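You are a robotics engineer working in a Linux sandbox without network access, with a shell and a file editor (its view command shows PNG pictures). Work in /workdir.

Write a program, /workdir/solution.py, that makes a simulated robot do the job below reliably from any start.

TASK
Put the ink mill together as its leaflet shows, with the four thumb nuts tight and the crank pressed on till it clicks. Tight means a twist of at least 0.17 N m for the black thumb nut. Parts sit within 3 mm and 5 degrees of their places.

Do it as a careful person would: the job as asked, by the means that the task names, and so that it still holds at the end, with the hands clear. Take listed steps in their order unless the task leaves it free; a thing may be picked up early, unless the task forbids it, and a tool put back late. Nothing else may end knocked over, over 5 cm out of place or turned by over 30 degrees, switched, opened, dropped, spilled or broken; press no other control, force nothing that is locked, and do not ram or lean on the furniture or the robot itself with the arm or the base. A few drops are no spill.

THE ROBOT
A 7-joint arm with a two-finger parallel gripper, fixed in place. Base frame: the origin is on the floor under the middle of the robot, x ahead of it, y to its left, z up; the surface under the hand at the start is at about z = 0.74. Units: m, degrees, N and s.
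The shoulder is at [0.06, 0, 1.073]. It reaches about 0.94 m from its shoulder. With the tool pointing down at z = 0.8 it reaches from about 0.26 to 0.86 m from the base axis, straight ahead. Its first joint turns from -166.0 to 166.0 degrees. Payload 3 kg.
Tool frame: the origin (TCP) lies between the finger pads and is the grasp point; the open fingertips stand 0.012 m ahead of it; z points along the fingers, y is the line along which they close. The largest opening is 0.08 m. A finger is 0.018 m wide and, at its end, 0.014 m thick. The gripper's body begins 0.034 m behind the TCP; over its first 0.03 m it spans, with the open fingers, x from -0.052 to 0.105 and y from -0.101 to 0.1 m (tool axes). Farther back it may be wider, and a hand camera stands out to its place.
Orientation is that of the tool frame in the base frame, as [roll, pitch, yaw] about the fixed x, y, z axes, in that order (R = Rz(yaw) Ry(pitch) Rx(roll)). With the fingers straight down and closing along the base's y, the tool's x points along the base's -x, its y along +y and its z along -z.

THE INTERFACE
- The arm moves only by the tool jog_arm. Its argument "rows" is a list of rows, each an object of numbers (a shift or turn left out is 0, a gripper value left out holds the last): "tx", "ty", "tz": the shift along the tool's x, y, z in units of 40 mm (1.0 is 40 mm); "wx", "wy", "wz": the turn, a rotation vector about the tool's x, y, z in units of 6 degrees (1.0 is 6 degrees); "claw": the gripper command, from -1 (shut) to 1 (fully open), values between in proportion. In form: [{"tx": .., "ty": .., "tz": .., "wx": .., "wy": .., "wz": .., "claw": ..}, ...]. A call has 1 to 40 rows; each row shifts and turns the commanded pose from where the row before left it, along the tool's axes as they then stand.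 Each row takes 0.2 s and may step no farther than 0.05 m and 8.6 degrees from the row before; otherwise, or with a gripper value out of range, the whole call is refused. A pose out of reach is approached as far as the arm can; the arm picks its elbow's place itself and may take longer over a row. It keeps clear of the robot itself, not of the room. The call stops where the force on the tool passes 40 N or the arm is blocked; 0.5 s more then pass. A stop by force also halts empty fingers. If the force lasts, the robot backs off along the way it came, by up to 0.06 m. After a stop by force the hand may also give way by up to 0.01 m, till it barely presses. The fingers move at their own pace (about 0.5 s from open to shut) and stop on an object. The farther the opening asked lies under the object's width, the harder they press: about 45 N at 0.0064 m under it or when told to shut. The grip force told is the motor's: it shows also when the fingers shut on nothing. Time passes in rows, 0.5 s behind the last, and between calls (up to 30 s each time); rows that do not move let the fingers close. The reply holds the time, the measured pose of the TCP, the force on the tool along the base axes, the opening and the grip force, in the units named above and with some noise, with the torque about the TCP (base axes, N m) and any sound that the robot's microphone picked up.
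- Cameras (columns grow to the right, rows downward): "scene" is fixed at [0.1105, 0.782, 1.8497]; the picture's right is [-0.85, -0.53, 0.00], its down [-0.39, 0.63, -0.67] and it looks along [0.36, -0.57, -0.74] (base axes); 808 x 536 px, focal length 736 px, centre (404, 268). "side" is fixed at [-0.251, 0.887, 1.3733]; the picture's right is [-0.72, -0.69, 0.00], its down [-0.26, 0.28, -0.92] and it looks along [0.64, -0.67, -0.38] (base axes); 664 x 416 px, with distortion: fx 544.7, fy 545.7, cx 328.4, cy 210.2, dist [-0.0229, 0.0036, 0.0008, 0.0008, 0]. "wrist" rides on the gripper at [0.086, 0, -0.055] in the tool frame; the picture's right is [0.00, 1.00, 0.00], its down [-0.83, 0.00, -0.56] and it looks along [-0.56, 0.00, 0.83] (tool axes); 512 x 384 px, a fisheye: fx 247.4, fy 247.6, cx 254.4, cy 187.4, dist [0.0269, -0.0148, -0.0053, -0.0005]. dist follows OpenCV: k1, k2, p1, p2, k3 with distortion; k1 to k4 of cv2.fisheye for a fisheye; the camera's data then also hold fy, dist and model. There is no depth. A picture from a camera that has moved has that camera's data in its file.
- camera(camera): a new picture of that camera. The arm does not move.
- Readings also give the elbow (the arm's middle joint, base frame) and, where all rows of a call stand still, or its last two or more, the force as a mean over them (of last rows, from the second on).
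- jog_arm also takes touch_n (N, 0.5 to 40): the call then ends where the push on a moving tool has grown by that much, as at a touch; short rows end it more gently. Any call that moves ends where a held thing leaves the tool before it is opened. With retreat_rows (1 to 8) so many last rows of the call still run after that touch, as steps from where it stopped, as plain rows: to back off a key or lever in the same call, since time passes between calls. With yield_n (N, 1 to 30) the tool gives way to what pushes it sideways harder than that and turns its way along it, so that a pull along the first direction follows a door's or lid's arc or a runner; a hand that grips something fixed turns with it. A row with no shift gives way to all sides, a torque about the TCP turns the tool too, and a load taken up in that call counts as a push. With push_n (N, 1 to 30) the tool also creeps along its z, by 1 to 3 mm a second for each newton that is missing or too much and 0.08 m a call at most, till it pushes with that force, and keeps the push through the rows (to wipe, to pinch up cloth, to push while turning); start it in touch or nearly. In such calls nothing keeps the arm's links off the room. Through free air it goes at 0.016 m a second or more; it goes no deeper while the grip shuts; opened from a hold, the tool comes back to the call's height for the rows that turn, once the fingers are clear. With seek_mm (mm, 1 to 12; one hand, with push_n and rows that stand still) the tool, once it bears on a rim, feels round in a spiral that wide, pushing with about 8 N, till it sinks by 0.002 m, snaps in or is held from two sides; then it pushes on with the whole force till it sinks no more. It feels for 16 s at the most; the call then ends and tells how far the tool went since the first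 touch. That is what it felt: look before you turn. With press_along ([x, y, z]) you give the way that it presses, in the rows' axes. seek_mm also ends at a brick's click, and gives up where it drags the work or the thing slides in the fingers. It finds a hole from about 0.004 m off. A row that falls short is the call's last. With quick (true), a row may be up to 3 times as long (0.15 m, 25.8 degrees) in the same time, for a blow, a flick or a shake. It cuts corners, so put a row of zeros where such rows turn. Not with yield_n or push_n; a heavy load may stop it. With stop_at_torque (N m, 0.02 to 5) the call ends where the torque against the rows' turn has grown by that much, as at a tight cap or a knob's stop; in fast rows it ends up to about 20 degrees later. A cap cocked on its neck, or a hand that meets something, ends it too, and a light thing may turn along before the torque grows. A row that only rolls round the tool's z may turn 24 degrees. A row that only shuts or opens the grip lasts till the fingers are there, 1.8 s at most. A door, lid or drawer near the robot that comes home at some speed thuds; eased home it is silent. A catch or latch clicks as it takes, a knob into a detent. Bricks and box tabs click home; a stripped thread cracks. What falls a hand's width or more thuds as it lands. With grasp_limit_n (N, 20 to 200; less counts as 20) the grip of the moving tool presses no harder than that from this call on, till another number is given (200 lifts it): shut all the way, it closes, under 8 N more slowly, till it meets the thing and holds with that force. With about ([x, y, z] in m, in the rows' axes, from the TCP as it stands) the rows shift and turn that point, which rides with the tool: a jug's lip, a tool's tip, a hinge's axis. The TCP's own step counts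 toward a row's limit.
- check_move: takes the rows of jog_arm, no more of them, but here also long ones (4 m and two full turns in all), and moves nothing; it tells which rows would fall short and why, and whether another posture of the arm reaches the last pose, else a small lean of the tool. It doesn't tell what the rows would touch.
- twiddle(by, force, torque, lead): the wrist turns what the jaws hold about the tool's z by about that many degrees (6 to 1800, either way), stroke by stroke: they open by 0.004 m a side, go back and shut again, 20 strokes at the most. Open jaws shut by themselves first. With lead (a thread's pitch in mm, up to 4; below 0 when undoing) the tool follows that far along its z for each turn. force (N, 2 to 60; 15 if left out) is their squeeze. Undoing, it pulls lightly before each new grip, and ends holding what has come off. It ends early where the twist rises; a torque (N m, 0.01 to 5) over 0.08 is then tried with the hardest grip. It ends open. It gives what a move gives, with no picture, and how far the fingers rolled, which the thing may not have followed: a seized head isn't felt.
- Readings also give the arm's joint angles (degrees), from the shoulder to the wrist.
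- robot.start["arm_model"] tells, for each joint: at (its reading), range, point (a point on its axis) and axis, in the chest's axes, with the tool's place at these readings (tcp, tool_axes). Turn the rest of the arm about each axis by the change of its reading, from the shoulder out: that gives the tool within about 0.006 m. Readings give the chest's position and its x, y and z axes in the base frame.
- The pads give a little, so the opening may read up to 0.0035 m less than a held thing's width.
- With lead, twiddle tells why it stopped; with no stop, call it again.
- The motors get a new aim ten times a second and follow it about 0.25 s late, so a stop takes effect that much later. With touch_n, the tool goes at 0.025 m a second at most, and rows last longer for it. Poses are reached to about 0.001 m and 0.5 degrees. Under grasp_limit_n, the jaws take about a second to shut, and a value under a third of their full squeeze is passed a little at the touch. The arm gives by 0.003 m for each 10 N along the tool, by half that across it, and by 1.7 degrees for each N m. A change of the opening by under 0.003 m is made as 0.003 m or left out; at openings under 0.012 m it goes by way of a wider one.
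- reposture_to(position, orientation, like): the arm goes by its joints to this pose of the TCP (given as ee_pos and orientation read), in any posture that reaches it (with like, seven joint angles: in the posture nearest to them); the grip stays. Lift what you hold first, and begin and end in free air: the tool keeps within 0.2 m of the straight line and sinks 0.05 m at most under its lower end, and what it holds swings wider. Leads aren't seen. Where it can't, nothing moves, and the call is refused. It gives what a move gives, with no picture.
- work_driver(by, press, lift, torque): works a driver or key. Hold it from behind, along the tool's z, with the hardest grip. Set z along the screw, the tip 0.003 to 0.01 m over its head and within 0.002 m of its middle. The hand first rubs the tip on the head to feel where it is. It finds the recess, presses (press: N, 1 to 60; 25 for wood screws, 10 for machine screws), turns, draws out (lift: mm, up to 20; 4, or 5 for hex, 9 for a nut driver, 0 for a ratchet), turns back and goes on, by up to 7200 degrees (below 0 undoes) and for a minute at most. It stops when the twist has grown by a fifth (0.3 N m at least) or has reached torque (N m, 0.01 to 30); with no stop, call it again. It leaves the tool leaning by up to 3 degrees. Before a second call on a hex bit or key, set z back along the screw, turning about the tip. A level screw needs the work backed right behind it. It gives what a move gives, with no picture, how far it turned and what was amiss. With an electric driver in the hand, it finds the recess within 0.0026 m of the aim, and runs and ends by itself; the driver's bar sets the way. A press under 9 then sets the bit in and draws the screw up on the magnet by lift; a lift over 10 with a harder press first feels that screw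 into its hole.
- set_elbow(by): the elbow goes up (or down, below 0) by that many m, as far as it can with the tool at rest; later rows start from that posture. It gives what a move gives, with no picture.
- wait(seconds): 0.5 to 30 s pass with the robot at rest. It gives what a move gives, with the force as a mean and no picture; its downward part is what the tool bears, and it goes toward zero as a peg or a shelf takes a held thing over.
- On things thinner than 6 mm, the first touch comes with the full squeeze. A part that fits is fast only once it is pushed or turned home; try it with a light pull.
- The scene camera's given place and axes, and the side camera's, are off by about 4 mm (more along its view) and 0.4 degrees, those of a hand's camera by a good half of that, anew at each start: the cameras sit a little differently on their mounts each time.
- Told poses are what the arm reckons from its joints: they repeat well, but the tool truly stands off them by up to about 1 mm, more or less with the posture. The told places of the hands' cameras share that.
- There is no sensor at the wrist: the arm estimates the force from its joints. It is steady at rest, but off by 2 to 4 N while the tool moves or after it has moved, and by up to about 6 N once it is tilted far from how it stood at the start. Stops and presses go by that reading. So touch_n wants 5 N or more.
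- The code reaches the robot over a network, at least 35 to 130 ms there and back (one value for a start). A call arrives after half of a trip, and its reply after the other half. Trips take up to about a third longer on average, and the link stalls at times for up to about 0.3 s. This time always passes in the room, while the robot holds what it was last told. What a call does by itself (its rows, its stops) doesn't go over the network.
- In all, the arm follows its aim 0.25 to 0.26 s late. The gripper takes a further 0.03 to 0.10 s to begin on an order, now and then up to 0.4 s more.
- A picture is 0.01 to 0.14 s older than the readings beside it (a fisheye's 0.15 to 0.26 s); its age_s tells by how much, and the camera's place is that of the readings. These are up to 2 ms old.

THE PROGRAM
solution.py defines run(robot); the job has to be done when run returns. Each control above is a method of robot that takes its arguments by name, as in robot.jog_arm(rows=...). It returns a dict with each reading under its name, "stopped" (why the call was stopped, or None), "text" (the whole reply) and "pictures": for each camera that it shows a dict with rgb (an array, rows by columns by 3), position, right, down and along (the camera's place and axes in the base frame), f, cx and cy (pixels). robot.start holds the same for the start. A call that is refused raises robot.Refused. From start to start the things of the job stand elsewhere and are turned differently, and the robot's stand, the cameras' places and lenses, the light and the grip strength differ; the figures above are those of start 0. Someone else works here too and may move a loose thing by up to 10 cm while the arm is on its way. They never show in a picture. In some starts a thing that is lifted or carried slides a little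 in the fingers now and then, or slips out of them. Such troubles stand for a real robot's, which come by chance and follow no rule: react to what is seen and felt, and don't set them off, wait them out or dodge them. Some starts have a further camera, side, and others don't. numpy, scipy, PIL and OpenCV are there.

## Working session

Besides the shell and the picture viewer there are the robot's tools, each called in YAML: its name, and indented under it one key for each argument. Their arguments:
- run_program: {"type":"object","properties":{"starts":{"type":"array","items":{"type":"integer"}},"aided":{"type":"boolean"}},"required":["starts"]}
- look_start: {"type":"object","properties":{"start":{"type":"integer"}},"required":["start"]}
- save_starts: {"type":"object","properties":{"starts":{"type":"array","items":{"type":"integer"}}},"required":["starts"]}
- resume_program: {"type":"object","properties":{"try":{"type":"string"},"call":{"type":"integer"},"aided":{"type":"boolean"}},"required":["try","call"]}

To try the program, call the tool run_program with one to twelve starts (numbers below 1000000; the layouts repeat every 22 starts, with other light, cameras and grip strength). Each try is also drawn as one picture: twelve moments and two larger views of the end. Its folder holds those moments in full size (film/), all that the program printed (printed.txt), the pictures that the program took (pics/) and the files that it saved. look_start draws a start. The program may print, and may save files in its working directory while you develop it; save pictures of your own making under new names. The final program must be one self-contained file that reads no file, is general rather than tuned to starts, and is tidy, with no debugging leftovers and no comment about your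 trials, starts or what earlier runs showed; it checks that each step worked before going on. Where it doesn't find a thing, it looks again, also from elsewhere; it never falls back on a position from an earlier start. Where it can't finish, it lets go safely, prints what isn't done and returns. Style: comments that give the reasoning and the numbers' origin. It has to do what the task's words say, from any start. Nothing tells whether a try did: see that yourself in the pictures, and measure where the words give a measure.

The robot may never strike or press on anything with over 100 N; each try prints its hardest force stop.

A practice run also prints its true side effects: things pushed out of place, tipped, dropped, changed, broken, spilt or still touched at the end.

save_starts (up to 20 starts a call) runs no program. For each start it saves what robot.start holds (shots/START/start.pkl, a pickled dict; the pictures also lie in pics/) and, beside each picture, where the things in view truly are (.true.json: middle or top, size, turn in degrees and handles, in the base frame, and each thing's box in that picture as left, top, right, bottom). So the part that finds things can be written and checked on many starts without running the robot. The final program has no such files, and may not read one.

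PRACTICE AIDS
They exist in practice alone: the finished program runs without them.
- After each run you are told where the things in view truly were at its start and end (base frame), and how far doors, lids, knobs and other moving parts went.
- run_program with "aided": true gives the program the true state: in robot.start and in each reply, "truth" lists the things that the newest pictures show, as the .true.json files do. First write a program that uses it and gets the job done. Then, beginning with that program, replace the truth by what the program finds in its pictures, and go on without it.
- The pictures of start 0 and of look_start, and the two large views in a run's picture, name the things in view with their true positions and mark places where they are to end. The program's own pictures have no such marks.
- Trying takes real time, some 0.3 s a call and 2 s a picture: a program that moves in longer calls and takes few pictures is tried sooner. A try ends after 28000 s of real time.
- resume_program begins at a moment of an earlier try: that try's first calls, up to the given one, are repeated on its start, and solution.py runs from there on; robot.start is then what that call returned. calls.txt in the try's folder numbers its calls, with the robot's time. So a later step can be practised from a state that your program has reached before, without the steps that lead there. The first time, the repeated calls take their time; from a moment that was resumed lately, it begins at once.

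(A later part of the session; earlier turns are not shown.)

run_program:
  starts: [25,28,30,33,36,31,35,37,38,39,40,41]

```text
start 25: the program ran to its end; ended at 1371 s after 741 calls; force stops 0; side effects: none; picture: runs/020_start25/film.png
truly, at the start (base frame, m): blue catch dish middle [0.432, -0.414, 0.748], turned -43.0 degrees; brass bearing block middle [0.533, 0.023, 0.751], turned 41.0 degrees; brass bearing block middle [0.666, 0.084, 0.751], turned -31.0 degrees; brass bearing block middle [0.486, 0.181, 0.751], turned -54.0 degrees; brass bearing block middle [0.548, -0.199, 0.751], turned 159.0 degrees; brass bearing block middle [0.713, -0.267, 0.751], turned -72.0 degrees; brass bearing block middle [0.589, 0.231, 0.751], turned -137.0 degrees; white roller middle [0.6, -0.361, 0.764], turned 159.0 degrees; white roller middle [0.715, -0.406, 0.764], turned 159.0 degrees; grey drive roller middle [0.652, -0.39, 0.764], turned -22.0 degrees; cap bar middle [0.493, -0.191, 0.751], turned 166.0 degrees; cap bar middle [0.759, 0.032, 0.751], turned -2.0 degrees; copper hopper middle [0.47, -0.059, 0.758], turned -19.0 degrees; red gear guard middle [0.69, -0.559, 0.777], turned -123.0 degrees; black thumb nut middle [0.736, 0.193, 0.748], turned 130.0 degrees; black thumb nut middle [0.608, 0.036, 0.748], turned -3.0 degrees
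truly, at the end (base frame, m): blue catch dish middle [0.63, -0.169, 0.76], turned -89.0 degrees; brass bearing block middle [0.667, -0.224, 0.797], turned -90.0 degrees; brass bearing block middle [0.704, -0.224, 0.797], turned -90.0 degrees; brass bearing block middle [0.63, -0.224, 0.797], turned -90.0 degrees; brass bearing block middle [0.667, -0.116, 0.797], turned 90.0 degrees; brass bearing block middle [0.704, -0.116, 0.797], turned 90.0 degrees; white roller middle [0.63, -0.164, 0.802], turned -180.0 degrees; white roller middle [0.704, -0.162, 0.802], turned -180.0 degrees; grey drive roller middle [0.667, -0.17, 0.802], turned -180.0 degrees; cap bar middle [0.667, -0.117, 0.819], turned -90.0 degrees; cap bar middle [0.668, -0.224, 0.819], turned 90.0 degrees; copper hopper middle [0.685, -0.17, 0.839], turned -90.0 degrees; red gear guard middle [0.667, -0.092, 0.789], turned -90.0 degrees; black thumb nut middle [0.733, -0.224, 0.829], turned -86.0 degrees; black thumb nut middle [0.601, -0.116, 0.829], turned 129.0 degrees; black thumb nut middle [0.601, -0.224, 0.829], turned -124.0 degrees

start 28: the program ran to its end; ended at 1392 s after 859 calls; force stops 0; side effects: none; picture: runs/020_start28/film.png
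truly, at the start (base frame, m): blue catch dish middle [0.467, -0.242, 0.748], turned 144.0 degrees; brass bearing block middle [0.574, -0.229, 0.751], turned -32.0 degrees; brass bearing block middle [0.78, -0.02, 0.751], turned 103.0 degrees; brass bearing block middle [0.772, 0.083, 0.751], turned -141.0 degrees; brass bearing block middle [0.386, 0.091, 0.751], turned -41.0 degrees; brass bearing block middle [0.506, 0.133, 0.751], turned 136.0 degrees; brass bearing block middle [0.518, -0.107, 0.751], turned -67.0 degrees; white roller middle [0.644, -0.318, 0.764], turned -162.0 degrees; white roller middle [0.762, -0.28, 0.764], turned -162.0 degrees; grey drive roller middle [0.703, -0.307, 0.764], turned 18.0 degrees; cap bar middle [0.518, -0.015, 0.751], turned -60.0 degrees; cap bar middle [0.638, 0.139, 0.751], turned 0.0 degrees; copper hopper middle [0.714, 0.274, 0.758], turned 100.0 degrees; red gear guard middle [0.694, -0.454, 0.777], turned -110.0 degrees; black thumb nut middle [0.526, 0.309, 0.748], turned 17.0 degrees; black thumb nut middle [0.626, 0.35, 0.748], turned -41.0 degrees
truly, at the end (base frame, m): blue catch dish middle [0.63, -0.119, 0.76], turned -90.0 degrees; brass bearing block middle [0.667, -0.065, 0.797], turned -90.0 degrees; brass bearing block middle [0.63, -0.066, 0.797], turned 90.0 degrees; brass bearing block middle [0.704, -0.065, 0.797], turned 90.0 degrees; brass bearing block middle [0.63, -0.174, 0.797], turned -90.0 degrees; brass bearing block middle [0.704, -0.173, 0.797], turned 90.0 degrees; brass bearing block middle [0.667, -0.173, 0.797], turned -90.0 degrees; white roller middle [0.704, -0.112, 0.802], turned -180.0 degrees; white roller middle [0.63, -0.113, 0.802], turned -180.0 degrees; grey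 drive roller middle [0.666, -0.12, 0.802], turned -180.0 degrees; cap bar middle [0.666, -0.066, 0.819], turned 90.0 degrees; cap bar middle [0.667, -0.174, 0.819], turned 90.0 degrees; copper hopper middle [0.685, -0.12, 0.839], turned 90.0 degrees; red gear guard middle [0.667, -0.042, 0.789], turned -90.0 degrees; black thumb nut middle [0.733, -0.066, 0.829], turned 31.0 degrees; black thumb nut middle [0.601, -0.066, 0.829], turned 47.0 degrees

start 30: the program ran to its end; ended at 1558 s after 1005 calls; force stops 0; side effects: none; picture: runs/020_start30/film.png
truly, at the start (base frame, m): blue catch dish middle [0.461, -0.481, 0.748], turned 0.0 degrees; brass bearing block middle [0.533, -0.285, 0.751], turned -18.0 degrees; brass bearing block middle [0.671, 0.161, 0.751], turned 152.0 degrees; brass bearing block middle [0.483, -0.006, 0.751], turned 1.0 degrees; brass bearing block middle [0.798, -0.202, 0.751], turned 71.0 degrees; brass bearing block middle [0.69, 0.057, 0.751], turned 139.0 degrees; brass bearing block middle [0.43, 0.004, 0.751], turned -156.0 degrees; white roller middle [0.645, -0.446, 0.764], turned -150.0 degrees; white roller middle [0.752, -0.384, 0.764], turned -150.0 degrees; grey drive roller middle [0.7, -0.423, 0.764], turned 29.0 degrees; cap bar middle [0.563, -0.139, 0.751], turned -19.0 degrees; cap bar middle [0.727, -0.005, 0.751], turned 0.0 degrees; copper hopper middle [0.774, -0.039, 0.758], turned -90.0 degrees; red gear guard middle [0.705, -0.59, 0.777], turned -108.0 degrees; black thumb nut middle [0.409, -0.281, 0.748], turned -97.0 degrees; black thumb nut middle [0.573, 0.022, 0.748], turned -111.0 degrees
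truly, at the end (base frame, m): blue catch dish middle [0.629, -0.22, 0.76], turned 90.0 degrees; brass bearing block middle [0.667, -0.165, 0.797], turned -90.0 degrees; brass bearing block middle [0.63, -0.274, 0.797], turned 89.0 degrees; brass bearing block middle [0.704, -0.273, 0.797], turned -90.0 degrees; brass bearing block middle [0.63, -0.165, 0.797], turned 90.0 degrees; brass bearing block middle [0.704, -0.165, 0.797], turned 90.0 degrees; brass bearing block middle [0.667, -0.274, 0.797], turned -90.0 degrees; white roller middle [0.63, -0.212, 0.802], turned 180.0 degrees; white roller middle [0.704, -0.211, 0.802], turned 180.0 degrees; grey drive roller middle [0.667, -0.219, 0.802], turned -180.0 degrees; cap bar middle [0.666, -0.166, 0.819], turned 90.0 degrees; cap bar middle [0.666, -0.273, 0.819], turned 90.0 degrees; copper hopper middle [0.685, -0.22, 0.839], turned 89.0 degrees; red gear guard middle [0.667, -0.141, 0.79], turned -90.0 degrees; black thumb nut middle [0.601, -0.166, 0.829], turned -140.0 degrees; black thumb nut middle [0.733, -0.274, 0.829], turned -113.0 degrees

start 33: the program ran to its end; ended at 1313 s after 781 calls; force stops 0; side effects: none; picture: runs/020_start33/film.png
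truly, at the start (base frame, m): blue catch dish middle [0.481, -0.565, 0.748], turned -145.0 degrees; brass bearing block middle [0.578, -0.318, 0.751], turned 104.0 degrees; brass bearing block middle [0.586, 0.021, 0.751], turned 95.0 degrees; brass bearing block middle [0.639, 0.149, 0.751], turned 69.0 degrees; brass bearing block middle [0.709, 0.165, 0.751], turned 130.0 degrees; brass bearing block middle [0.804, -0.227, 0.751], turned 132.0 degrees; brass bearing block middle [0.482, -0.014, 0.751], turned 178.0 degrees; white roller middle [0.641, -0.432, 0.764], turned -178.0 degrees; white roller middle [0.765, -0.429, 0.764], turned -178.0 degrees; grey drive roller middle [0.701, -0.438, 0.764], turned 1.0 degrees; cap bar middle [0.409, 0.124, 0.751], turned 55.0 degrees; cap bar middle [0.835, 0.11, 0.751], turned 178.0 degrees; copper hopper middle [0.778, -0.089, 0.758], turned -72.0 degrees; red gear guard middle [0.749, -0.563, 0.777], turned -86.0 degrees; black thumb nut middle [0.651, -0.017, 0.748], turned 168.0 degrees; black thumb nut middle [0.704, 0.063, 0.748], turned -70.0 degrees
truly, at the end (base frame, m): blue catch dish middle [0.629, -0.221, 0.76], turned 90.0 degrees; brass bearing block middle [0.667, -0.165, 0.797], turned 90.0 degrees; brass bearing block middle [0.667, -0.274, 0.797], turned 90.0 degrees; brass bearing block middle [0.704, -0.165, 0.797], turned -90.0 degrees; brass bearing block middle [0.63, -0.273, 0.797], turned 90.0 degrees; brass bearing block middle [0.63, -0.166, 0.797], turned 90.0 degrees; brass bearing block middle [0.704, -0.274, 0.797], turned -90.0 degrees; white roller middle [0.704, -0.211, 0.802], turned -180.0 degrees; white roller middle [0.63, -0.212, 0.802], turned -180.0 degrees; grey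 drive roller middle [0.668, -0.22, 0.802], turned -180.0 degrees; cap bar middle [0.667, -0.166, 0.819], turned -90.0 degrees; cap bar middle [0.668, -0.274, 0.819], turned -90.0 degrees; copper hopper middle [0.686, -0.22, 0.839], turned -90.0 degrees; red gear guard middle [0.667, -0.141, 0.789], turned -90.0 degrees; black thumb nut middle [0.601, -0.274, 0.829], turned -104.0 degrees; black thumb nut middle [0.733, -0.166, 0.829], turned -55.0 degrees

start 36: the program ran to its end; ended at 1358 s after 797 calls; force stops 0; side effects: none; picture: runs/020_start36/film.png
truly, at the start (base frame, m): blue catch dish middle [0.472, 0.242, 0.748], turned 87.0 degrees; brass bearing block middle [0.393, 0.321, 0.751], turned 164.0 degrees; brass bearing block middle [0.283, 0.675, 0.751], turned 95.0 degrees; brass bearing block middle [0.234, 0.352, 0.751], turned -178.0 degrees; brass bearing block middle [0.258, 0.451, 0.751], turned -4.0 degrees; brass bearing block middle [0.462, 0.763, 0.751], turned 119.0 degrees; brass bearing block middle [0.491, 0.598, 0.751], turned 34.0 degrees; white roller middle [0.69, 0.314, 0.764], turned -145.0 degrees; white roller middle [0.793, 0.384, 0.764], turned -145.0 degrees; grey drive roller middle [0.743, 0.341, 0.764], turned 34.0 degrees; cap bar middle [0.393, 0.608, 0.751], turned 53.0 degrees; cap bar middle [0.418, 0.451, 0.751], turned 36.0 degrees; copper hopper middle [0.39, 0.793, 0.758], turned 58.0 degrees; red gear guard middle [0.762, 0.14, 0.777], turned -34.0 degrees; black thumb nut middle [0.454, 0.516, 0.748], turned -103.0 degrees; black thumb nut middle [0.247, 0.578, 0.748], turned -128.0 degrees
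truly, at the end (base frame, m): blue catch dish middle [0.53, 0.43, 0.76], turned -45.0 degrees; brass bearing block middle [0.595, 0.419, 0.797], turned 135.0 degrees; brass bearing block middle [0.544, 0.522, 0.797], turned -45.0 degrees; brass bearing block middle [0.621, 0.445, 0.797], turned 135.0 degrees; brass bearing block middle [0.568, 0.393, 0.797], turned -45.0 degrees; brass bearing block middle [0.492, 0.47, 0.797], turned -45.0 degrees; brass bearing block middle [0.518, 0.496, 0.797], turned 135.0 degrees; white roller middle [0.524, 0.437, 0.802], turned 45.0 degrees; white roller middle [0.577, 0.49, 0.802], turned -135.0 degrees; grey drive roller middle [0.556, 0.458, 0.802], turned -135.0 degrees; cap bar middle [0.595, 0.42, 0.819], turned -45.0 degrees; cap bar middle [0.518, 0.496, 0.819], turned -45.0 degrees; copper hopper middle [0.57, 0.47, 0.839], turned 135.0 degrees; red gear guard middle [0.502, 0.513, 0.79], turned -45.0 degrees; black thumb nut middle [0.472, 0.449, 0.829], turned 77.0 degrees; black thumb nut middle [0.565, 0.542, 0.829], turned -36.0 degrees

start 31: the program ran to its end; ended at 2251 s after 1339 calls; force stops 1, the hardest at 40 N; side effects: none; picture: runs/020_start31/film.png
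truly, at the start (base frame, m): blue catch dish middle [0.476, -0.098, 0.748], turned -36.0 degrees; brass bearing block middle [0.544, 0.024, 0.751], turned -90.0 degrees; brass bearing block middle [0.591, 0.287, 0.751], turned 28.0 degrees; brass bearing block middle [0.707, 0.133, 0.751], turned -165.0 degrees; brass bearing block middle [0.515, 0.222, 0.751], turned -120.0 degrees; brass bearing block middle [0.721, 0.377, 0.751], turned 72.0 degrees; brass bearing block middle [0.796, 0.195, 0.751], turned 167.0 degrees; white roller middle [0.602, -0.227, 0.764], turned 168.0 degrees; white roller middle [0.723, -0.254, 0.764], turned 168.0 degrees; grey drive roller middle [0.658, -0.248, 0.764], turned -13.0 degrees; cap bar middle [0.343, 0.085, 0.751], turned -61.0 degrees; cap bar middle [0.639, 0.209, 0.751], turned -10.0 degrees; copper hopper middle [0.84, 0.307, 0.758], turned 102.0 degrees; red gear guard middle [0.744, -0.389, 0.777], turned -64.0 degrees; black thumb nut middle [0.519, 0.065, 0.748], turned 160.0 degrees; black thumb nut middle [0.495, 0.266, 0.748], turned -79.0 degrees
truly, at the end (base frame, m): blue catch dish middle [0.631, -0.019, 0.76], turned 90.0 degrees; brass bearing block middle [0.667, 0.034, 0.797], turned -90.0 degrees; brass bearing block middle [0.704, -0.074, 0.797], turned -90.0 degrees; brass bearing block middle [0.63, -0.073, 0.797], turned -90.0 degrees; brass bearing block middle [0.704, 0.035, 0.797], turned -90.0 degrees; brass bearing block middle [0.667, -0.074, 0.797], turned 90.0 degrees; brass bearing block middle [0.63, 0.035, 0.797], turned 90.0 degrees; white roller middle [0.631, -0.011, 0.802], turned -180.0 degrees; white roller middle [0.704, -0.011, 0.802], turned 180.0 degrees; grey drive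 roller middle [0.667, -0.02, 0.802], turned -180.0 degrees; cap bar middle [0.668, 0.034, 0.819], turned 90.0 degrees; cap bar middle [0.667, -0.074, 0.819], turned 90.0 degrees; copper hopper middle [0.695, -0.02, 0.839], turned 79.0 degrees; red gear guard middle [0.744, -0.389, 0.777], turned -64.0 degrees; black thumb nut middle [0.601, -0.074, 0.829], turned 101.0 degrees; black thumb nut middle [0.601, 0.034, 0.829], turned 100.0 degrees
Stopped (hopper: none is to be seen). Not fitted: hopper, guard, crank

start 35: the program ran to its end; ended at 1308 s after 775 calls; force stops 0; side effects: none; picture: runs/020_start35/film.png
truly, at the start (base frame, m): blue catch dish middle [0.546, -0.34, 0.748], turned 140.0 degrees; brass bearing block middle [0.506, -0.231, 0.751], turned -7.0 degrees; brass bearing block middle [0.705, 0.161, 0.751], turned 39.0 degrees; brass bearing block middle [0.589, 0.021, 0.751], turned -141.0 degrees; brass bearing block middle [0.575, 0.255, 0.751], turned -35.0 degrees; brass bearing block middle [0.416, 0.233, 0.751], turned -173.0 degrees; brass bearing block middle [0.793, -0.173, 0.751], turned 116.0 degrees; white roller middle [0.668, -0.333, 0.764], turned -167.0 degrees; white roller middle [0.789, -0.305, 0.764], turned -167.0 degrees; grey drive roller middle [0.727, -0.327, 0.764], turned 12.0 degrees; cap bar middle [0.661, 0.065, 0.751], turned -179.0 degrees; cap bar middle [0.457, 0.084, 0.751], turned -99.0 degrees; copper hopper middle [0.783, 0.094, 0.758], turned -86.0 degrees; red gear guard middle [0.797, -0.485, 0.777], turned -123.0 degrees; black thumb nut middle [0.799, -0.074, 0.748], turned -94.0 degrees; black thumb nut middle [0.473, -0.021, 0.748], turned 142.0 degrees
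truly, at the end (base frame, m): blue catch dish middle [0.63, -0.12, 0.76], turned 90.0 degrees; brass bearing block middle [0.63, -0.174, 0.797], turned -90.0 degrees; brass bearing block middle [0.704, -0.174, 0.797], turned 90.0 degrees; brass bearing block middle [0.704, -0.066, 0.797], turned -90.0 degrees; brass bearing block middle [0.667, -0.066, 0.797], turned -90.0 degrees; brass bearing block middle [0.667, -0.174, 0.797], turned 90.0 degrees; brass bearing block middle [0.63, -0.066, 0.797], turned 90.0 degrees; white roller middle [0.704, -0.111, 0.802], turned -180.0 degrees; white roller middle [0.63, -0.113, 0.802], turned 180.0 degrees; grey drive roller middle [0.667, -0.119, 0.802], turned 180.0 degrees; cap bar middle [0.667, -0.066, 0.819], turned -90.0 degrees; cap bar middle [0.668, -0.174, 0.819], turned 90.0 degrees; copper hopper middle [0.685, -0.12, 0.839], turned 90.0 degrees; red gear guard middle [0.667, -0.042, 0.79], turned -90.0 degrees; black thumb nut middle [0.601, -0.066, 0.829], turned 49.0 degrees; black thumb nut middle [0.601, -0.174, 0.829], turned 98.0 degrees

start 37: the program ran to its end; ended at 1253 s after 815 calls; force stops 0; side effects: none; picture: runs/020_start37/film.png
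truly, at the start (base frame, m): blue catch dish middle [0.583, 0.109, 0.748], turned 170.0 degrees; brass bearing block middle [0.595, 0.231, 0.751], turned 36.0 degrees; brass bearing block middle [0.492, 0.245, 0.751], turned 84.0 degrees; brass bearing block middle [0.288, 0.533, 0.751], turned 61.0 degrees; brass bearing block middle [0.572, 0.274, 0.751], turned -1.0 degrees; brass bearing block middle [0.435, 0.525, 0.751], turned 3.0 degrees; brass bearing block middle [0.719, 0.458, 0.751], turned 99.0 degrees; white roller middle [0.704, 0.265, 0.764], turned -125.0 degrees; white roller middle [0.776, 0.365, 0.764], turned -125.0 degrees; grey drive roller middle [0.745, 0.308, 0.764], turned 54.0 degrees; cap bar middle [0.383, 0.502, 0.751], turned 40.0 degrees; cap bar middle [0.469, 0.582, 0.751], turned 59.0 degrees; copper hopper middle [0.506, 0.701, 0.758], turned -48.0 degrees; red gear guard middle [0.927, 0.24, 0.777], turned -14.0 degrees; black thumb nut middle [0.283, 0.68, 0.748], turned -39.0 degrees; black thumb nut middle [0.22, 0.474, 0.748], turned -127.0 degrees
truly, at the end (base frame, m): blue catch dish middle [0.566, 0.396, 0.76], turned 135.0 degrees; brass bearing block middle [0.58, 0.487, 0.797], turned 135.0 degrees; brass bearing block middle [0.656, 0.41, 0.797], turned -45.0 degrees; brass bearing block middle [0.604, 0.358, 0.797], turned -45.0 degrees; brass bearing block middle [0.554, 0.461, 0.797], turned -45.0 degrees; brass bearing block middle [0.631, 0.384, 0.797], turned -45.0 degrees; white roller middle [0.612, 0.455, 0.802], turned -135.0 degrees; white roller middle [0.561, 0.401, 0.802], turned -135.0 degrees; grey drive roller middle [0.591, 0.423, 0.802], turned -135.0 degrees; cap bar middle [0.63, 0.384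, 0.819], turned 135.0 degrees; cap bar middle [0.554, 0.461, 0.819], turned 135.0 degrees; copper hopper middle [0.605, 0.436, 0.839], turned -45.0 degrees; red gear guard middle [0.536, 0.477, 0.79], turned -45.0 degrees; black thumb nut middle [0.6, 0.507, 0.829], turned 173.0 degrees; black thumb nut middle [0.583, 0.337, 0.829], turned 175.0 degrees; black thumb nut middle [0.677, 0.431, 0.829], turned 104.0 degrees

start 38: the program ran to its end; ended at 1233 s after 780 calls; force stops 0; side effects: none; picture: runs/020_start38/film.png
truly, at the start (base frame, m): blue catch dish middle [0.047, -0.54, 0.748], turned 174.0 degrees; brass bearing block middle [0.404, -0.687, 0.751], turned -93.0 degrees; brass bearing block middle [0.391, -0.399, 0.751], turned -147.0 degrees; brass bearing block middle [0.701, -0.231, 0.751], turned 134.0 degrees; brass bearing block middle [0.38, -0.247, 0.751], turned -18.0 degrees; brass bearing block middle [0.586, -0.299, 0.751], turned 175.0 degrees; brass bearing block middle [0.556, -0.338, 0.751], turned 72.0 degrees; white roller middle [0.208, -0.665, 0.764], turned 141.0 degrees; white roller middle [0.303, -0.744, 0.764], turned 141.0 degrees; grey drive roller middle [0.249, -0.709, 0.764], turned -40.0 degrees; cap bar middle [0.272, -0.401, 0.751], turned -3.0 degrees; cap bar middle [0.565, -0.396, 0.751], turned -50.0 degrees; copper hopper middle [0.705, -0.462, 0.758], turned -101.0 degrees; red gear guard middle [0.148, -0.838, 0.777], turned -138.0 degrees; black thumb nut middle [0.436, -0.214, 0.748], turned 22.0 degrees; black thumb nut middle [0.483, -0.128, 0.748], turned 139.0 degrees
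truly, at the end (base frame, m): blue catch dish middle [0.361, -0.53, 0.76], turned -135.0 degrees; brass bearing block middle [0.399, -0.492, 0.797], turned -135.0 degrees; brass bearing block middle [0.451, -0.545, 0.797], turned 45.0 degrees; brass bearing block middle [0.425, -0.518, 0.797], turned 45.0 degrees; brass bearing block middle [0.375, -0.621, 0.797], turned -135.0 degrees; brass bearing block middle [0.349, -0.595, 0.797], turned -135.0 degrees; brass bearing block middle [0.323, -0.569, 0.797], turned 45.0 degrees; white roller middle [0.419, -0.577, 0.802], turned 135.0 degrees; white roller middle [0.365, -0.526, 0.802], turned 135.0 degrees; grey drive roller middle [0.387, -0.556, 0.802], turned 135.0 degrees; cap bar middle [0.349, -0.595, 0.819], turned 45.0 degrees; cap bar middle [0.424, -0.518, 0.819], turned 45.0 degrees; copper hopper middle [0.4, -0.57, 0.839], turned 45.0 degrees; red gear guard middle [0.442, -0.502, 0.789], turned -135.0 degrees; black thumb nut middle [0.395, -0.641, 0.829], turned -90.0 degrees; black thumb nut middle [0.472, -0.565, 0.829], turned -72.0 degrees

start 39: the program ran to its end; ended at 1388 s after 940 calls; force stops 0; side effects: none; picture: runs/020_start39/film.png
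truly, at the start (base frame, m): blue catch dish middle [0.677, 0.093, 0.748], turned 120.0 degrees; brass bearing block middle [0.488, 0.422, 0.751], turned 105.0 degrees; brass bearing block middle [0.636, 0.178, 0.751], turned -30.0 degrees; brass bearing block middle [0.474, 0.705, 0.751], turned -17.0 degrees; brass bearing block middle [0.303, 0.411, 0.751], turned 38.0 degrees; brass bearing block middle [0.534, 0.233, 0.751], turned 148.0 degrees; brass bearing block middle [0.468, 0.496, 0.751], turned -157.0 degrees; white roller middle [0.754, 0.229, 0.764], turned -126.0 degrees; white roller middle [0.829, 0.328, 0.764], turned -126.0 degrees; grey drive roller middle [0.796, 0.272, 0.764], turned 53.0 degrees; cap bar middle [0.45, 0.771, 0.751], turned 114.0 degrees; cap bar middle [0.387, 0.563, 0.751], turned -32.0 degrees; copper hopper middle [0.568, 0.569, 0.758], turned 80.0 degrees; red gear guard middle [0.926, 0.191, 0.777], turned -21.0 degrees; black thumb nut middle [0.275, 0.615, 0.748], turned 110.0 degrees; black thumb nut middle [0.456, 0.641, 0.748], turned 47.0 degrees
truly, at the end (base frame, m): blue catch dish middle [0.601, 0.359, 0.76], turned -45.0 degrees; brass bearing block middle [0.615, 0.451, 0.797], turned 135.0 degrees; brass bearing block middle [0.639, 0.322, 0.797], turned -45.0 degrees; brass bearing block middle [0.589, 0.425, 0.797], turned -45.0 degrees; brass bearing block middle [0.665, 0.348, 0.797], turned -45.0 degrees; brass bearing block middle [0.563, 0.398, 0.797], turned 135.0 degrees; brass bearing block middle [0.692, 0.374, 0.797], turned 135.0 degrees; white roller middle [0.648, 0.419, 0.802], turned -135.0 degrees; white roller middle [0.596, 0.366, 0.802], turned -135.0 degrees; grey drive roller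 middle [0.626, 0.387, 0.802], turned -135.0 degrees; cap bar middle [0.589, 0.425, 0.819], turned 134.0 degrees; cap bar middle [0.666, 0.349, 0.819], turned 135.0 degrees; copper hopper middle [0.641, 0.4, 0.839], turned -45.0 degrees; red gear guard middle [0.572, 0.442, 0.79], turned -45.0 degrees; black thumb nut middle [0.712, 0.395, 0.829], turned 0.0 degrees; black thumb nut middle [0.619, 0.302, 0.829], turned 88.0 degrees

start 40: the program ran to its end; ended at 1420 s after 873 calls; force stops 1, the hardest at 41 N; side effects: none; picture: runs/020_start40/film.png
truly, at the start (base frame, m): blue catch dish middle [0.628, -0.673, 0.748], turned -45.0 degrees; brass bearing block middle [0.62, 0.054, 0.751], turned -46.0 degrees; brass bearing block middle [0.648, 0.106, 0.751], turned -48.0 degrees; brass bearing block middle [0.843, 0.124, 0.751], turned 110.0 degrees; brass bearing block middle [0.365, -0.098, 0.751], turned 67.0 degrees; brass bearing block middle [0.671, -0.001, 0.751], turned 168.0 degrees; brass bearing block middle [0.571, 0.176, 0.751], turned 23.0 degrees; white roller middle [0.601, -0.395, 0.764], turned 159.0 degrees; white roller middle [0.717, -0.44, 0.764], turned 159.0 degrees; grey drive roller middle [0.654, -0.424, 0.764], turned -22.0 degrees; cap bar middle [0.446, -0.306, 0.751], turned 126.0 degrees; cap bar middle [0.569, -0.017, 0.751], turned -176.0 degrees; copper hopper middle [0.741, -0.015, 0.758], turned -89.0 degrees; red gear guard middle [0.74, -0.549, 0.777], turned -96.0 degrees; black thumb nut middle [0.629, -0.072, 0.748], turned 149.0 degrees; black thumb nut middle [0.402, -0.026, 0.748], turned 35.0 degrees
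truly, at the end (base frame, m): blue catch dish middle [0.63, -0.219, 0.76], turned -90.0 degrees; brass bearing block middle [0.63, -0.274, 0.797], turned -90.0 degrees; brass bearing block middle [0.704, -0.165, 0.797], turned -90.0 degrees; brass bearing block middle [0.63, -0.166, 0.797], turned -91.0 degrees; brass bearing block middle [0.667, -0.165, 0.797], turned -90.0 degrees; brass bearing block middle [0.667, -0.274, 0.797], turned 90.0 degrees; brass bearing block middle [0.704, -0.273, 0.797], turned -90.0 degrees; white roller middle [0.63, -0.213, 0.802], turned 180.0 degrees; white roller middle [0.704, -0.211, 0.802], turned -180.0 degrees; grey drive roller middle [0.666, -0.219, 0.802], turned -180.0 degrees; cap bar middle [0.666, -0.166, 0.819], turned -89.0 degrees; cap bar middle [0.667, -0.273, 0.819], turned 90.0 degrees; copper hopper middle [0.685, -0.219, 0.839], turned -90.0 degrees; red gear guard middle [0.667, -0.141, 0.79], turned -90.0 degrees; black thumb nut middle [0.733, -0.274, 0.829], turned -163.0 degrees; black thumb nut middle [0.733, -0.166, 0.829], turned 92.0 degrees

start 41: the program ran to its end; ended at 1446 s after 950 calls; force stops 0; side effects: none; picture: runs/020_start41/film.png
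truly, at the start (base frame, m): blue catch dish middle [0.382, 0.352, 0.748], turned -115.0 degrees; brass bearing block middle [0.527, 0.275, 0.751], turned -3.0 degrees; brass bearing block middle [0.51, 0.316, 0.751], turned -24.0 degrees; brass bearing block middle [0.302, 0.549, 0.751], turned 53.0 degrees; brass bearing block middle [0.344, 0.568, 0.751], turned -83.0 degrees; brass bearing block middle [0.299, 0.467, 0.751], turned -41.0 degrees; brass bearing block middle [0.327, 0.722, 0.751], turned -115.0 degrees; white roller middle [0.714, 0.3, 0.764], turned -127.0 degrees; white roller middle [0.79, 0.398, 0.764], turned -127.0 degrees; grey drive roller middle [0.756, 0.342, 0.764], turned 52.0 degrees; cap bar middle [0.395, 0.592, 0.751], turned 42.0 degrees; cap bar middle [0.246, 0.682, 0.751], turned -121.0 degrees; copper hopper middle [0.474, 0.707, 0.758], turned 114.0 degrees; red gear guard middle [0.799, 0.172, 0.777], turned -39.0 degrees; black thumb nut middle [0.378, 0.455, 0.748], turned 166.0 degrees; black thumb nut middle [0.351, 0.807, 0.748], turned -1.0 degrees
truly, at the end (base frame, m): blue catch dish middle [0.529, 0.431, 0.76], turned 135.0 degrees; brass bearing block middle [0.621, 0.446, 0.797], turned -45.0 degrees; brass bearing block middle [0.492, 0.469, 0.797], turned 135.0 degrees; brass bearing block middle [0.569, 0.393, 0.797], turned -45.0 degrees; brass bearing block middle [0.545, 0.522, 0.797], turned 135.0 degrees; brass bearing block middle [0.595, 0.419, 0.797], turned 135.0 degrees; brass bearing block middle [0.518, 0.495, 0.797], turned 135.0 degrees; white roller middle [0.578, 0.49, 0.802], turned -135.0 degrees; white roller middle [0.525, 0.437, 0.802], turned -135.0 degrees; grey drive roller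 middle [0.556, 0.457, 0.802], turned -135.0 degrees; cap bar middle [0.595, 0.42, 0.819], turned 135.0 degrees; cap bar middle [0.519, 0.495, 0.819], turned 135.0 degrees; copper hopper middle [0.57, 0.471, 0.839], turned 135.0 degrees; red gear guard middle [0.501, 0.512, 0.789], turned -45.0 degrees; black thumb nut middle [0.565, 0.542, 0.829], turned 25.0 degrees; black thumb nut middle [0.472, 0.449, 0.829], turned -103.0 degrees
```

```bash
cd /workdir/dev; python rep.py 020 | grep -v -E 'studied (drive|guard)' | cut -c1-170; grep -l -i crack ../runs/020*/log.txt
```

```text
== 020_start25 step 18 calls 741 t 1370.6  cal0.782 12:0.25 13:0.30 14:0.20 15:0.22 
   5/111 take 4.42 True 0.0148 0.04 [0.525 -22.2 0.762 -5.88 -14.4 108] skew 20.7 [-2.2 -1.11e-13 22.3]
   5/116 or slid 0.443 0.974 [-3.5 0.1 -1.7 | 2.0 1.3 -1.3] SLID
   6/126 take 6.11 False 0.0258 0.04 [0.705 -22.2 0.755 7.65 6.44 -49.9] skew 9.93e-16 [-2.67 3.8e-10 15.1]
   6/141 studied bearing block 0.829 0 [-2.82e-11 1.68e-10 1]
   6/147 TROUBLE the fingers don't get hold of it
   6/153 TROUBLE the fingers don't get hold of it
   6/159 TROUBLE the fingers don't get hold of it
   6/162 take 2.01 True 0.0148 0.035 [0.44 -39.8 0.755 0 -0 42.9] skew 15 [-4.19e-09 0 15]
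   6/166 TROUBLE the fingers don't get hold of it
   6/168 take 2.59 True 0.0148 0.036 [0.442 -39.9 0.762 8.45 13.6 58.1] skew 16 [-6.16e-09 5.55e-14 22.8]
   11/249 MISS it isn't where it was
   11/251 found cap bar 0.915 [-0.243 -0.0186 4.21e-05] 0
   11/255 studied cap bar 0.886 0 [-3.1e-10 -2.47e-10 1]
   11/255 TROUBLE it isn't where it was
   ... 15
== 020_start28 step 18 calls 859 t 1392.5  cal0.151 cal0.761 12:0.27 13:0.03 13:0.25 14:0.44 15:0.14 15:0.21 
   6/133 take 2.15 True 0.0148 0.032 [0.72 -1.61 0.758 -7.75 -1.98 14.3] skew 8 [-1.83e-09 0 18.2]
   11/227 or slid 0.788 0.92 [0.8 -0.1 0.3 | -0.1 -2.7 -0.1] SLID
   14/506: stopped in row 10: the held thing left the tool
   14/506 MISS it slipped out of the fingers
   14/508 found thumb nut 0.911 [-0.165 0.185 -0.000218] 0
   14/512 studied thumb nut 0.787 0 [2.28e-11 5.27e-12 1]
   14/512 TROUBLE it slipped out of the fingers
   15/617 take 4.3 True 0.0234 0.037 [0.665 31.6 0.762 0 -0 58.5] skew 7.53e-19 [1.43e-09 1.83e-10 21.5]
   15/621 TROUBLE the fingers don't get hold of it
   15/623 take 5.8 False 0.0234 0.037 [0.665 31.6 0.757 17.1 -10.5 58.5] skew 1.53e-15 [5.76 1.32e-09 15.8]
   15/637 studied thumb nut 0.761 0.301 [0.00518 -0.0008 1]
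   16/800 or slid 0.751 0.965 [-2.7 -0.2 1.0 | -0.2 -0.4 0.1] SLID
   17/824 found guard 0.675 [0.0283 -0.334 0.000333] 0
   ... 15
== 020_start30 step 18 calls 1005 t 1557.5  cal0.729 12:0.17 12:0.21 13:0.25 14:0.25 15:0.15 15:0.20 
   3/70 found bearing block 0.868 [0.0191 0.277 3.4e-05] 0
   4/88 found cap bar 0.864 [0.0566 0.215 7.76e-05] 0
   6/119 take 2.91 True 0.0148 0.035 [0.764 -15.3 0.755 0 -0 11.4] skew 15 [-1.59e-09 -2.78e-14 15]
   7/142 in hand 0.0354 0.586 [0.2 -0.0 0.5 | 0.0 -0.4 -0.1]
   9/182 found drive roller 0.47 [0.0364 -0.201 0.0237] 0
   9/182 found drive roller 0.361 [-0.0491 0.645 0.0184] 0
   15/613 TROUBLE it doesn't go in
   17/959 take 5.7 True 0.0158 0.042 [0.874 -42.5 0.815 -14.6 -27.2 19.9] skew 24 [25.7 0 70.5]
   17/964 or slid 0.156 0.663 [0.0 0.1 6.1 | 3.3 1.5 -0.6] SLID
   18/1000: heard: snap / stopped in row 5: it sank and bears again, or is held from two sides
== 020_start31 step 16 calls 1339 t 2251.1  cal0.815 12:-0.01 12:0.24 13:0.26 14:0.21 15:0.16 15:0.21 Stopped (hopper: none is to be seen). Not fitted: hopper, guard, cra
   1/47: heard: thud / stopped in row 8: the held thing left the tool
   1/47 MISS it slipped out of the fingers
   1/49 found bearing block 0.812 [-0.0994 0.183 -0.000128] 0
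   1/53 studied bearing block 0.669 0.679 [-0.00126 0.0118 1]
   1/53 TROUBLE it slipped out of the fingers
   6/139 take 3.7 True 0.0148 0.036 [0.76 14.8 0.762 -7.61 -14.1 61.6] skew 16 [-1.16e-09 3.33e-13 22.8]
   10/208 TROUBLE the fingers don't get hold of it
   10/211 MISS it isn't where it was
   10/213 found cap bar 0.733 [0.0606 0.229 -0.000174] 0
   10/217 studied cap bar 0.904 0 [1.22e-10 1.19e-10 1]
   10/217 TROUBLE it isn't where it was
   10/222: stopped in row 1: the force on the tool passed its limit at 40 N (the readings are from after the stop)
   16/780 TROUBLE it doesn't go in
   16/789 seated 0.464 -0.883 (0.782 0.936) [0.1 0.1 -0.9 | 0.5 -0.2 -1.0]
   ... 31
== 020_start33 step 18 calls 781 t 1313.3  cal0.726 12:0.01 12:0.28 13:0.24 14:0.25 15:0.29 
   0/27 or slid 0.453 0.941 [-3.3 -0.6 1.8 | 0.1 0.1 0.2] SLID
   0/29 or slid 0.557 0.811 [2.4 0.2 2.6 | -0.0 0.0 0.1] SLID
   4/95 or slid 0.637 0.887 [0.7 0.5 -0.9 | -0.4 -3.0 -1.7] SLID
   6/127 take 4.87 True 0.0148 0.043 [0.775 -17 0.762 -5.75 -14.5 28] skew 34 [1.78 0 22.7]
   8/167 studied white roller 0.715 0 [-7.07e-14 -4.64e-10 1]
   8/167 found drive roller 0.521 [0.0327 -0.219 0.0239] 0
   8/169 found drive roller 0.595 [0.0332 -0.219 0.0239] 0
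   14/501 or slid 0.625 0.787 [0.2 -0.5 0.9 | 0.0 -1.8 -0.3] SLID
   17/729 take 6.65 False 0.0158 0.03 [0.847 -42.1 0.811 21.8 -20.6 46.6] skew 0.312 [-17.3 -1.44e-12 94.1]
   18/776: heard: snap / stopped in row 5: it sank and bears again, or is held from two sides
== 020_start35 step 18 calls 775 t 1308.4  cal0.748 12:0.28 13:0.10 13:0.28 14:0.21 15:0.27 
   0/24 studied dish 0.613 0.294 [-0.00496 0.00133 1]
   0/31 or slid 0.728 0.934 [-0.6 -0.1 -0.8 | -0.5 -1.0 -0.6] SLID
   8/157 found drive roller 0.631 [0.0599 -0.207 0.0237] 0
   15/585 take 8.49 False 0.0234 0.037 [0.743 -5.69 0.761 -9.09 5.76 36.1] skew 4 [-2.52 0 21.3]
   15/599 studied thumb nut 0.738 0 [-2.37e-11 -9.84e-12 1]
   17/726 take 5.73 False 0.0158 0.03 [0.821 -33.4 0.811 -0.00583 -10 -0.0334] skew 4e-15 [-48.7 -9.4e-09 81.1]
   18/770: heard: snap / stopped in row 5: it sank and bears again, or is held from two sides
== 020_start36 step 18 calls 797 t 1357.8  cal0.756 12:0.29 13:0.05 13:0.29 14:0.26 15:0.28 
   6/125 take 4.07 True 0.0148 0.036 [0.858 62.1 0.764 2.83 -25.2 149] skew 16 [-5.13 -1.11e-13 24.4]
   6/130 or slid 0.626 0.886 [-0.0 0.1 0.4 | 1.3 -2.2 -0.2] SLID
   6/139 studied bearing block 0.843 0 [-6.46e-12 1.11e-10 1]
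   7/155 found drive roller 0.547 [0.0504 -0.214 0.0239] 0
   15/598 take 7.07 False 0.0234 0.039 [0.65 52.8 0.761 -30.7 3.8 69.4] skew 8 [-7.25 0 20]
   15/613 studied thumb nut 0.75 2.35 [-0.0406 -0.00553 0.999]
   16/721 take 3.13 True 0.042 0.062 [0.859 67.2 0.773 8.61 -22.4 111] skew 24 [2.14e-08 2.22e-13 33]
   16/726 in hand 0.0445 0.144 [0.1 -0.1 -0.0 | -0.0 -0.0 0.1]
   16/728 in hand 0.0445 0.188 [0.3 0.0 -0.1 | -0.1 0.0 0.3]
   16/728 TROUBLE it has slid in the fingers
   16/730 in hand 0.0445 0.202 [0.2 0.1 -0.1 | -0.1 -0.0 0.3]
   16/730 TROUBLE it has slid in the fingers
   16/732 in hand 0.0445 0.141 [-0.2 -0.1 -0.1 | -0.0 -0.0 0.3]
   ... 16
== 020_start37 step 18 calls 815 t 1252.9  cal0.798 12:0.29 13:0.19 14:0.12 14:0.30 15:0.06 15:0.28 
   1/41 gone thumb nut ((0.106 0.759)) [-0.242 0.0139 -0.000431]
   5/100 MISS it isn't where it was
   5/102 found bearing block 0.957 [-0.152 -0.0245 -0.000233] 0
   5/102 found drive roller 0.498 [0.0314 -0.19 0.0187] 0
   5/106 studied bearing block 0.742 0 [-3.62e-11 1.3e-10 1]
   5/106 TROUBLE it isn't where it was
   6/126 take 3.49 True 0.0148 0.032 [0.801 35.1 0.759 -11.7 -5.25 -27.5] skew 8 [2.6 -1.11e-13 19.3]
   7/149 or slid 0.403 0.635 [-0.5 0.9 1.2 | -0.4 -0.9 -0.1] SLID
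   8/161 found drive roller 0.55 [0.0286 -0.188 0.024] 0
   17/768 take 8.24 False 0.0158 0.037 [0.869 12 0.81 18.6 -28.1 59] skew 16 [-18.7 1.11e-13 91.6]
   18/810: heard: snap
== 020_start38 step 18 calls 780 t 1233.1  cal0.697 12:0.28 13:-0.00 13:0.24 14:0.28 15:0.16 15:0.20 
   0/25 studied dish 0.55 0 [-3.11e-11 -1.02e-12 1]
   0/32 or slid 0.5 0.903 [-3.1 0.6 1.6 | 0.0 0.2 0.0] SLID
   6/120 take 5.42 True 0.0148 0.044 [0.768 -63.6 0.761 10.4 6.01 30] skew 32.1 [0.844 0 21.4]
   6/125 or slid 0.349 0.907 [-5.9 0.1 -0.4 | -0.9 -3.4 1.1] SLID
   15/581 or slid 0.454 0.725 [-0.4 0.3 0.9 | 0.0 -1.9 0.2] SLID
   18/769 in hand 0.0173 0.577 [0.7 -0.2 -0.2 | -0.2 0.1 0.3]
   18/771 or slid 0.568 0.721 [0.7 0.7 -1.8 | -1.4 1.6 0.4] SLID
   18/775: heard: snap
== 020_start39 step 18 calls 940 t 1387.9  cal0.706 12:0.24 13:0.28 14:0.25 15:0.14 15:0.25 
   3/73 MISS it isn't where it was
   3/75 found bearing block 0.87 [-0.248 0.0141 -0.000204] 0
   3/75 found drive roller 0.524 [0.0447 -0.204 0.0184] 0
   3/79 studied bearing block 0.768 0 [-2.91e-11 1.38e-10 1]
   3/79 TROUBLE it isn't where it was
   6/127 take 4.48 True 0.0148 0.044 [0.44 29.6 0.768 23.9 2.58 6.18] skew 28.1 [0.839 0 29]
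   6/132 or slid 0.452 0.821 [-2.3 -0.0 1.1 | 3.0 -2.7 -1.2] SLID
   8/157 found drive roller 0.605 [0.0389 -0.201 0.0237] 0
   12/224 or slid 0.788 0.911 [-0.3 -0.4 0.6 | -0.1 -2.2 -0.0] SLID
   17/894 take 6.19 True 0.0158 0.042 [0.887 12.4 0.815 2.16 -30.8 52.2] skew 24 [25.7 -2.22e-13 70.5]
   17/899 or slid 0.184 0.632 [-0.7 0.1 6.0 | 3.1 2.0 -1.4] SLID
   18/929 in hand 0.0173 0.591 [0.3 -0.5 -0.9 | 0.1 -0.1 -0.3]
== 020_start40 step 18 calls 873 t 1420.1  cal0.69 12:0.07 12:0.20 13:0.20 14:0.20 15:0.16 15:0.17 15:0.25 
   0/23 take 7.15 False 0.054 0.068 [0.881 -49.8 0.763 3.38 -39.9 185] skew 1.47e-15 [-15.1 9.89e-11 18]
   0/28 or slid 0.632 0.917 [0.9 0.5 0.4 | -0.1 1.6 0.4] SLID
   0/37 studied dish 0.586 0 [-3.2e-10 -2.43e-10 1]
   6/140 studied bearing block 0.633 0.304 [-0.00415 0.0033 1]
   6/142 take 4.12 True 0.0148 0.036 [0.789 9.21 0.764 -12.4 -22.2 188] skew 16.2 [-5.19 0 25.8]
   6/147 or slid 0.48 0.863 [0.3 0.0 -2.2 | -0.7 -0.2 0.0] SLID
   8/174 found crank 0.785 [-0.204 -0.177 0.00678] 0
   12/241 or slid 0.701 0.824 [0.1 0.4 0.7 | -0.6 -2.0 0.2] SLID
   13/396 or slid 0.742 0.897 [-0.4 0.4 0.8 | -0.2 -2.1 0.0] SLID
   14/503 in hand 0.0234 0.57 [0.4 0.2 0.1 | -0.0 -0.0 -0.0]
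   15/605 take 5.8 False 0.0234 0.037 [0.262 5.95 0.757 2.09 19.9 174] skew 4.67e-16 [5.76 8.08e-10 15.8]
   15/619 studied thumb nut 0.835 0.249 [0.00427 -0.000799 1]
   15/813: stopped in row 1: the force on the tool passed its limit at 41 N (the readings are from after the stop)
   17/839 take 5.25 True 0.0158 0.037 [0.875 -38.9 0.815 -3.06 -25.2 30.2] skew 16 [25.7 0 70.5]
== 020_start41 step 18 calls 950 t 1446.2  cal0.749 12:0.04 12:0.23 13:0.23 14:0.12 14:0.26 15:0.15 15:0.11 15:0.18 
   2/59 found bearing block 0.901 [-0.113 0.245 -9.34e-05] 0
   3/77 found cap bar 0.945 [-0.0172 0.209 -5.51e-05] 0
   3/77 found bearing block 0.907 [-0.0703 0.228 -7.61e-05] 0
   4/94 found bearing block 0.584 [0.0248 0.347 -6.63e-05] 0
   5/110 found thumb nut 0.957 [0.104 0.389 -4.77e-05] 0
   5/110 found cap bar 0.908 [-0.0565 0.377 -9.89e-05] 0
   7/147 or slid 0.594 0.786 [-3.3 0.3 1.0 | -0.1 0.2 -0.0] SLID
   14/487 found hopper 0.771 [0.117 0.231 -1.48e-05] 0
   14/491 take 2.68 True 0.0234 0.039 [0.784 51.6 0.759 -7.91 -1.17 8.43] skew 8 [-1.43e-09 1.67e-13 18.7]
   15/643 take 8.43 False 0.0234 0.039 [0.851 69.7 0.761 17.5 -25.5 48.1] skew 8 [7.25 1.11e-13 20]
   15/650 or slid 0.658 0.844 [-1.0 -0.6 0.2 | 0.4 -3.8 -0.4] SLID
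   15/657 studied thumb nut 0.636 0 [3.65e-11 -8.05e-11 1]
   16/878 TROUBLE it doesn't go in
   18/910 MISS it isn't where it was
   ... 21
```

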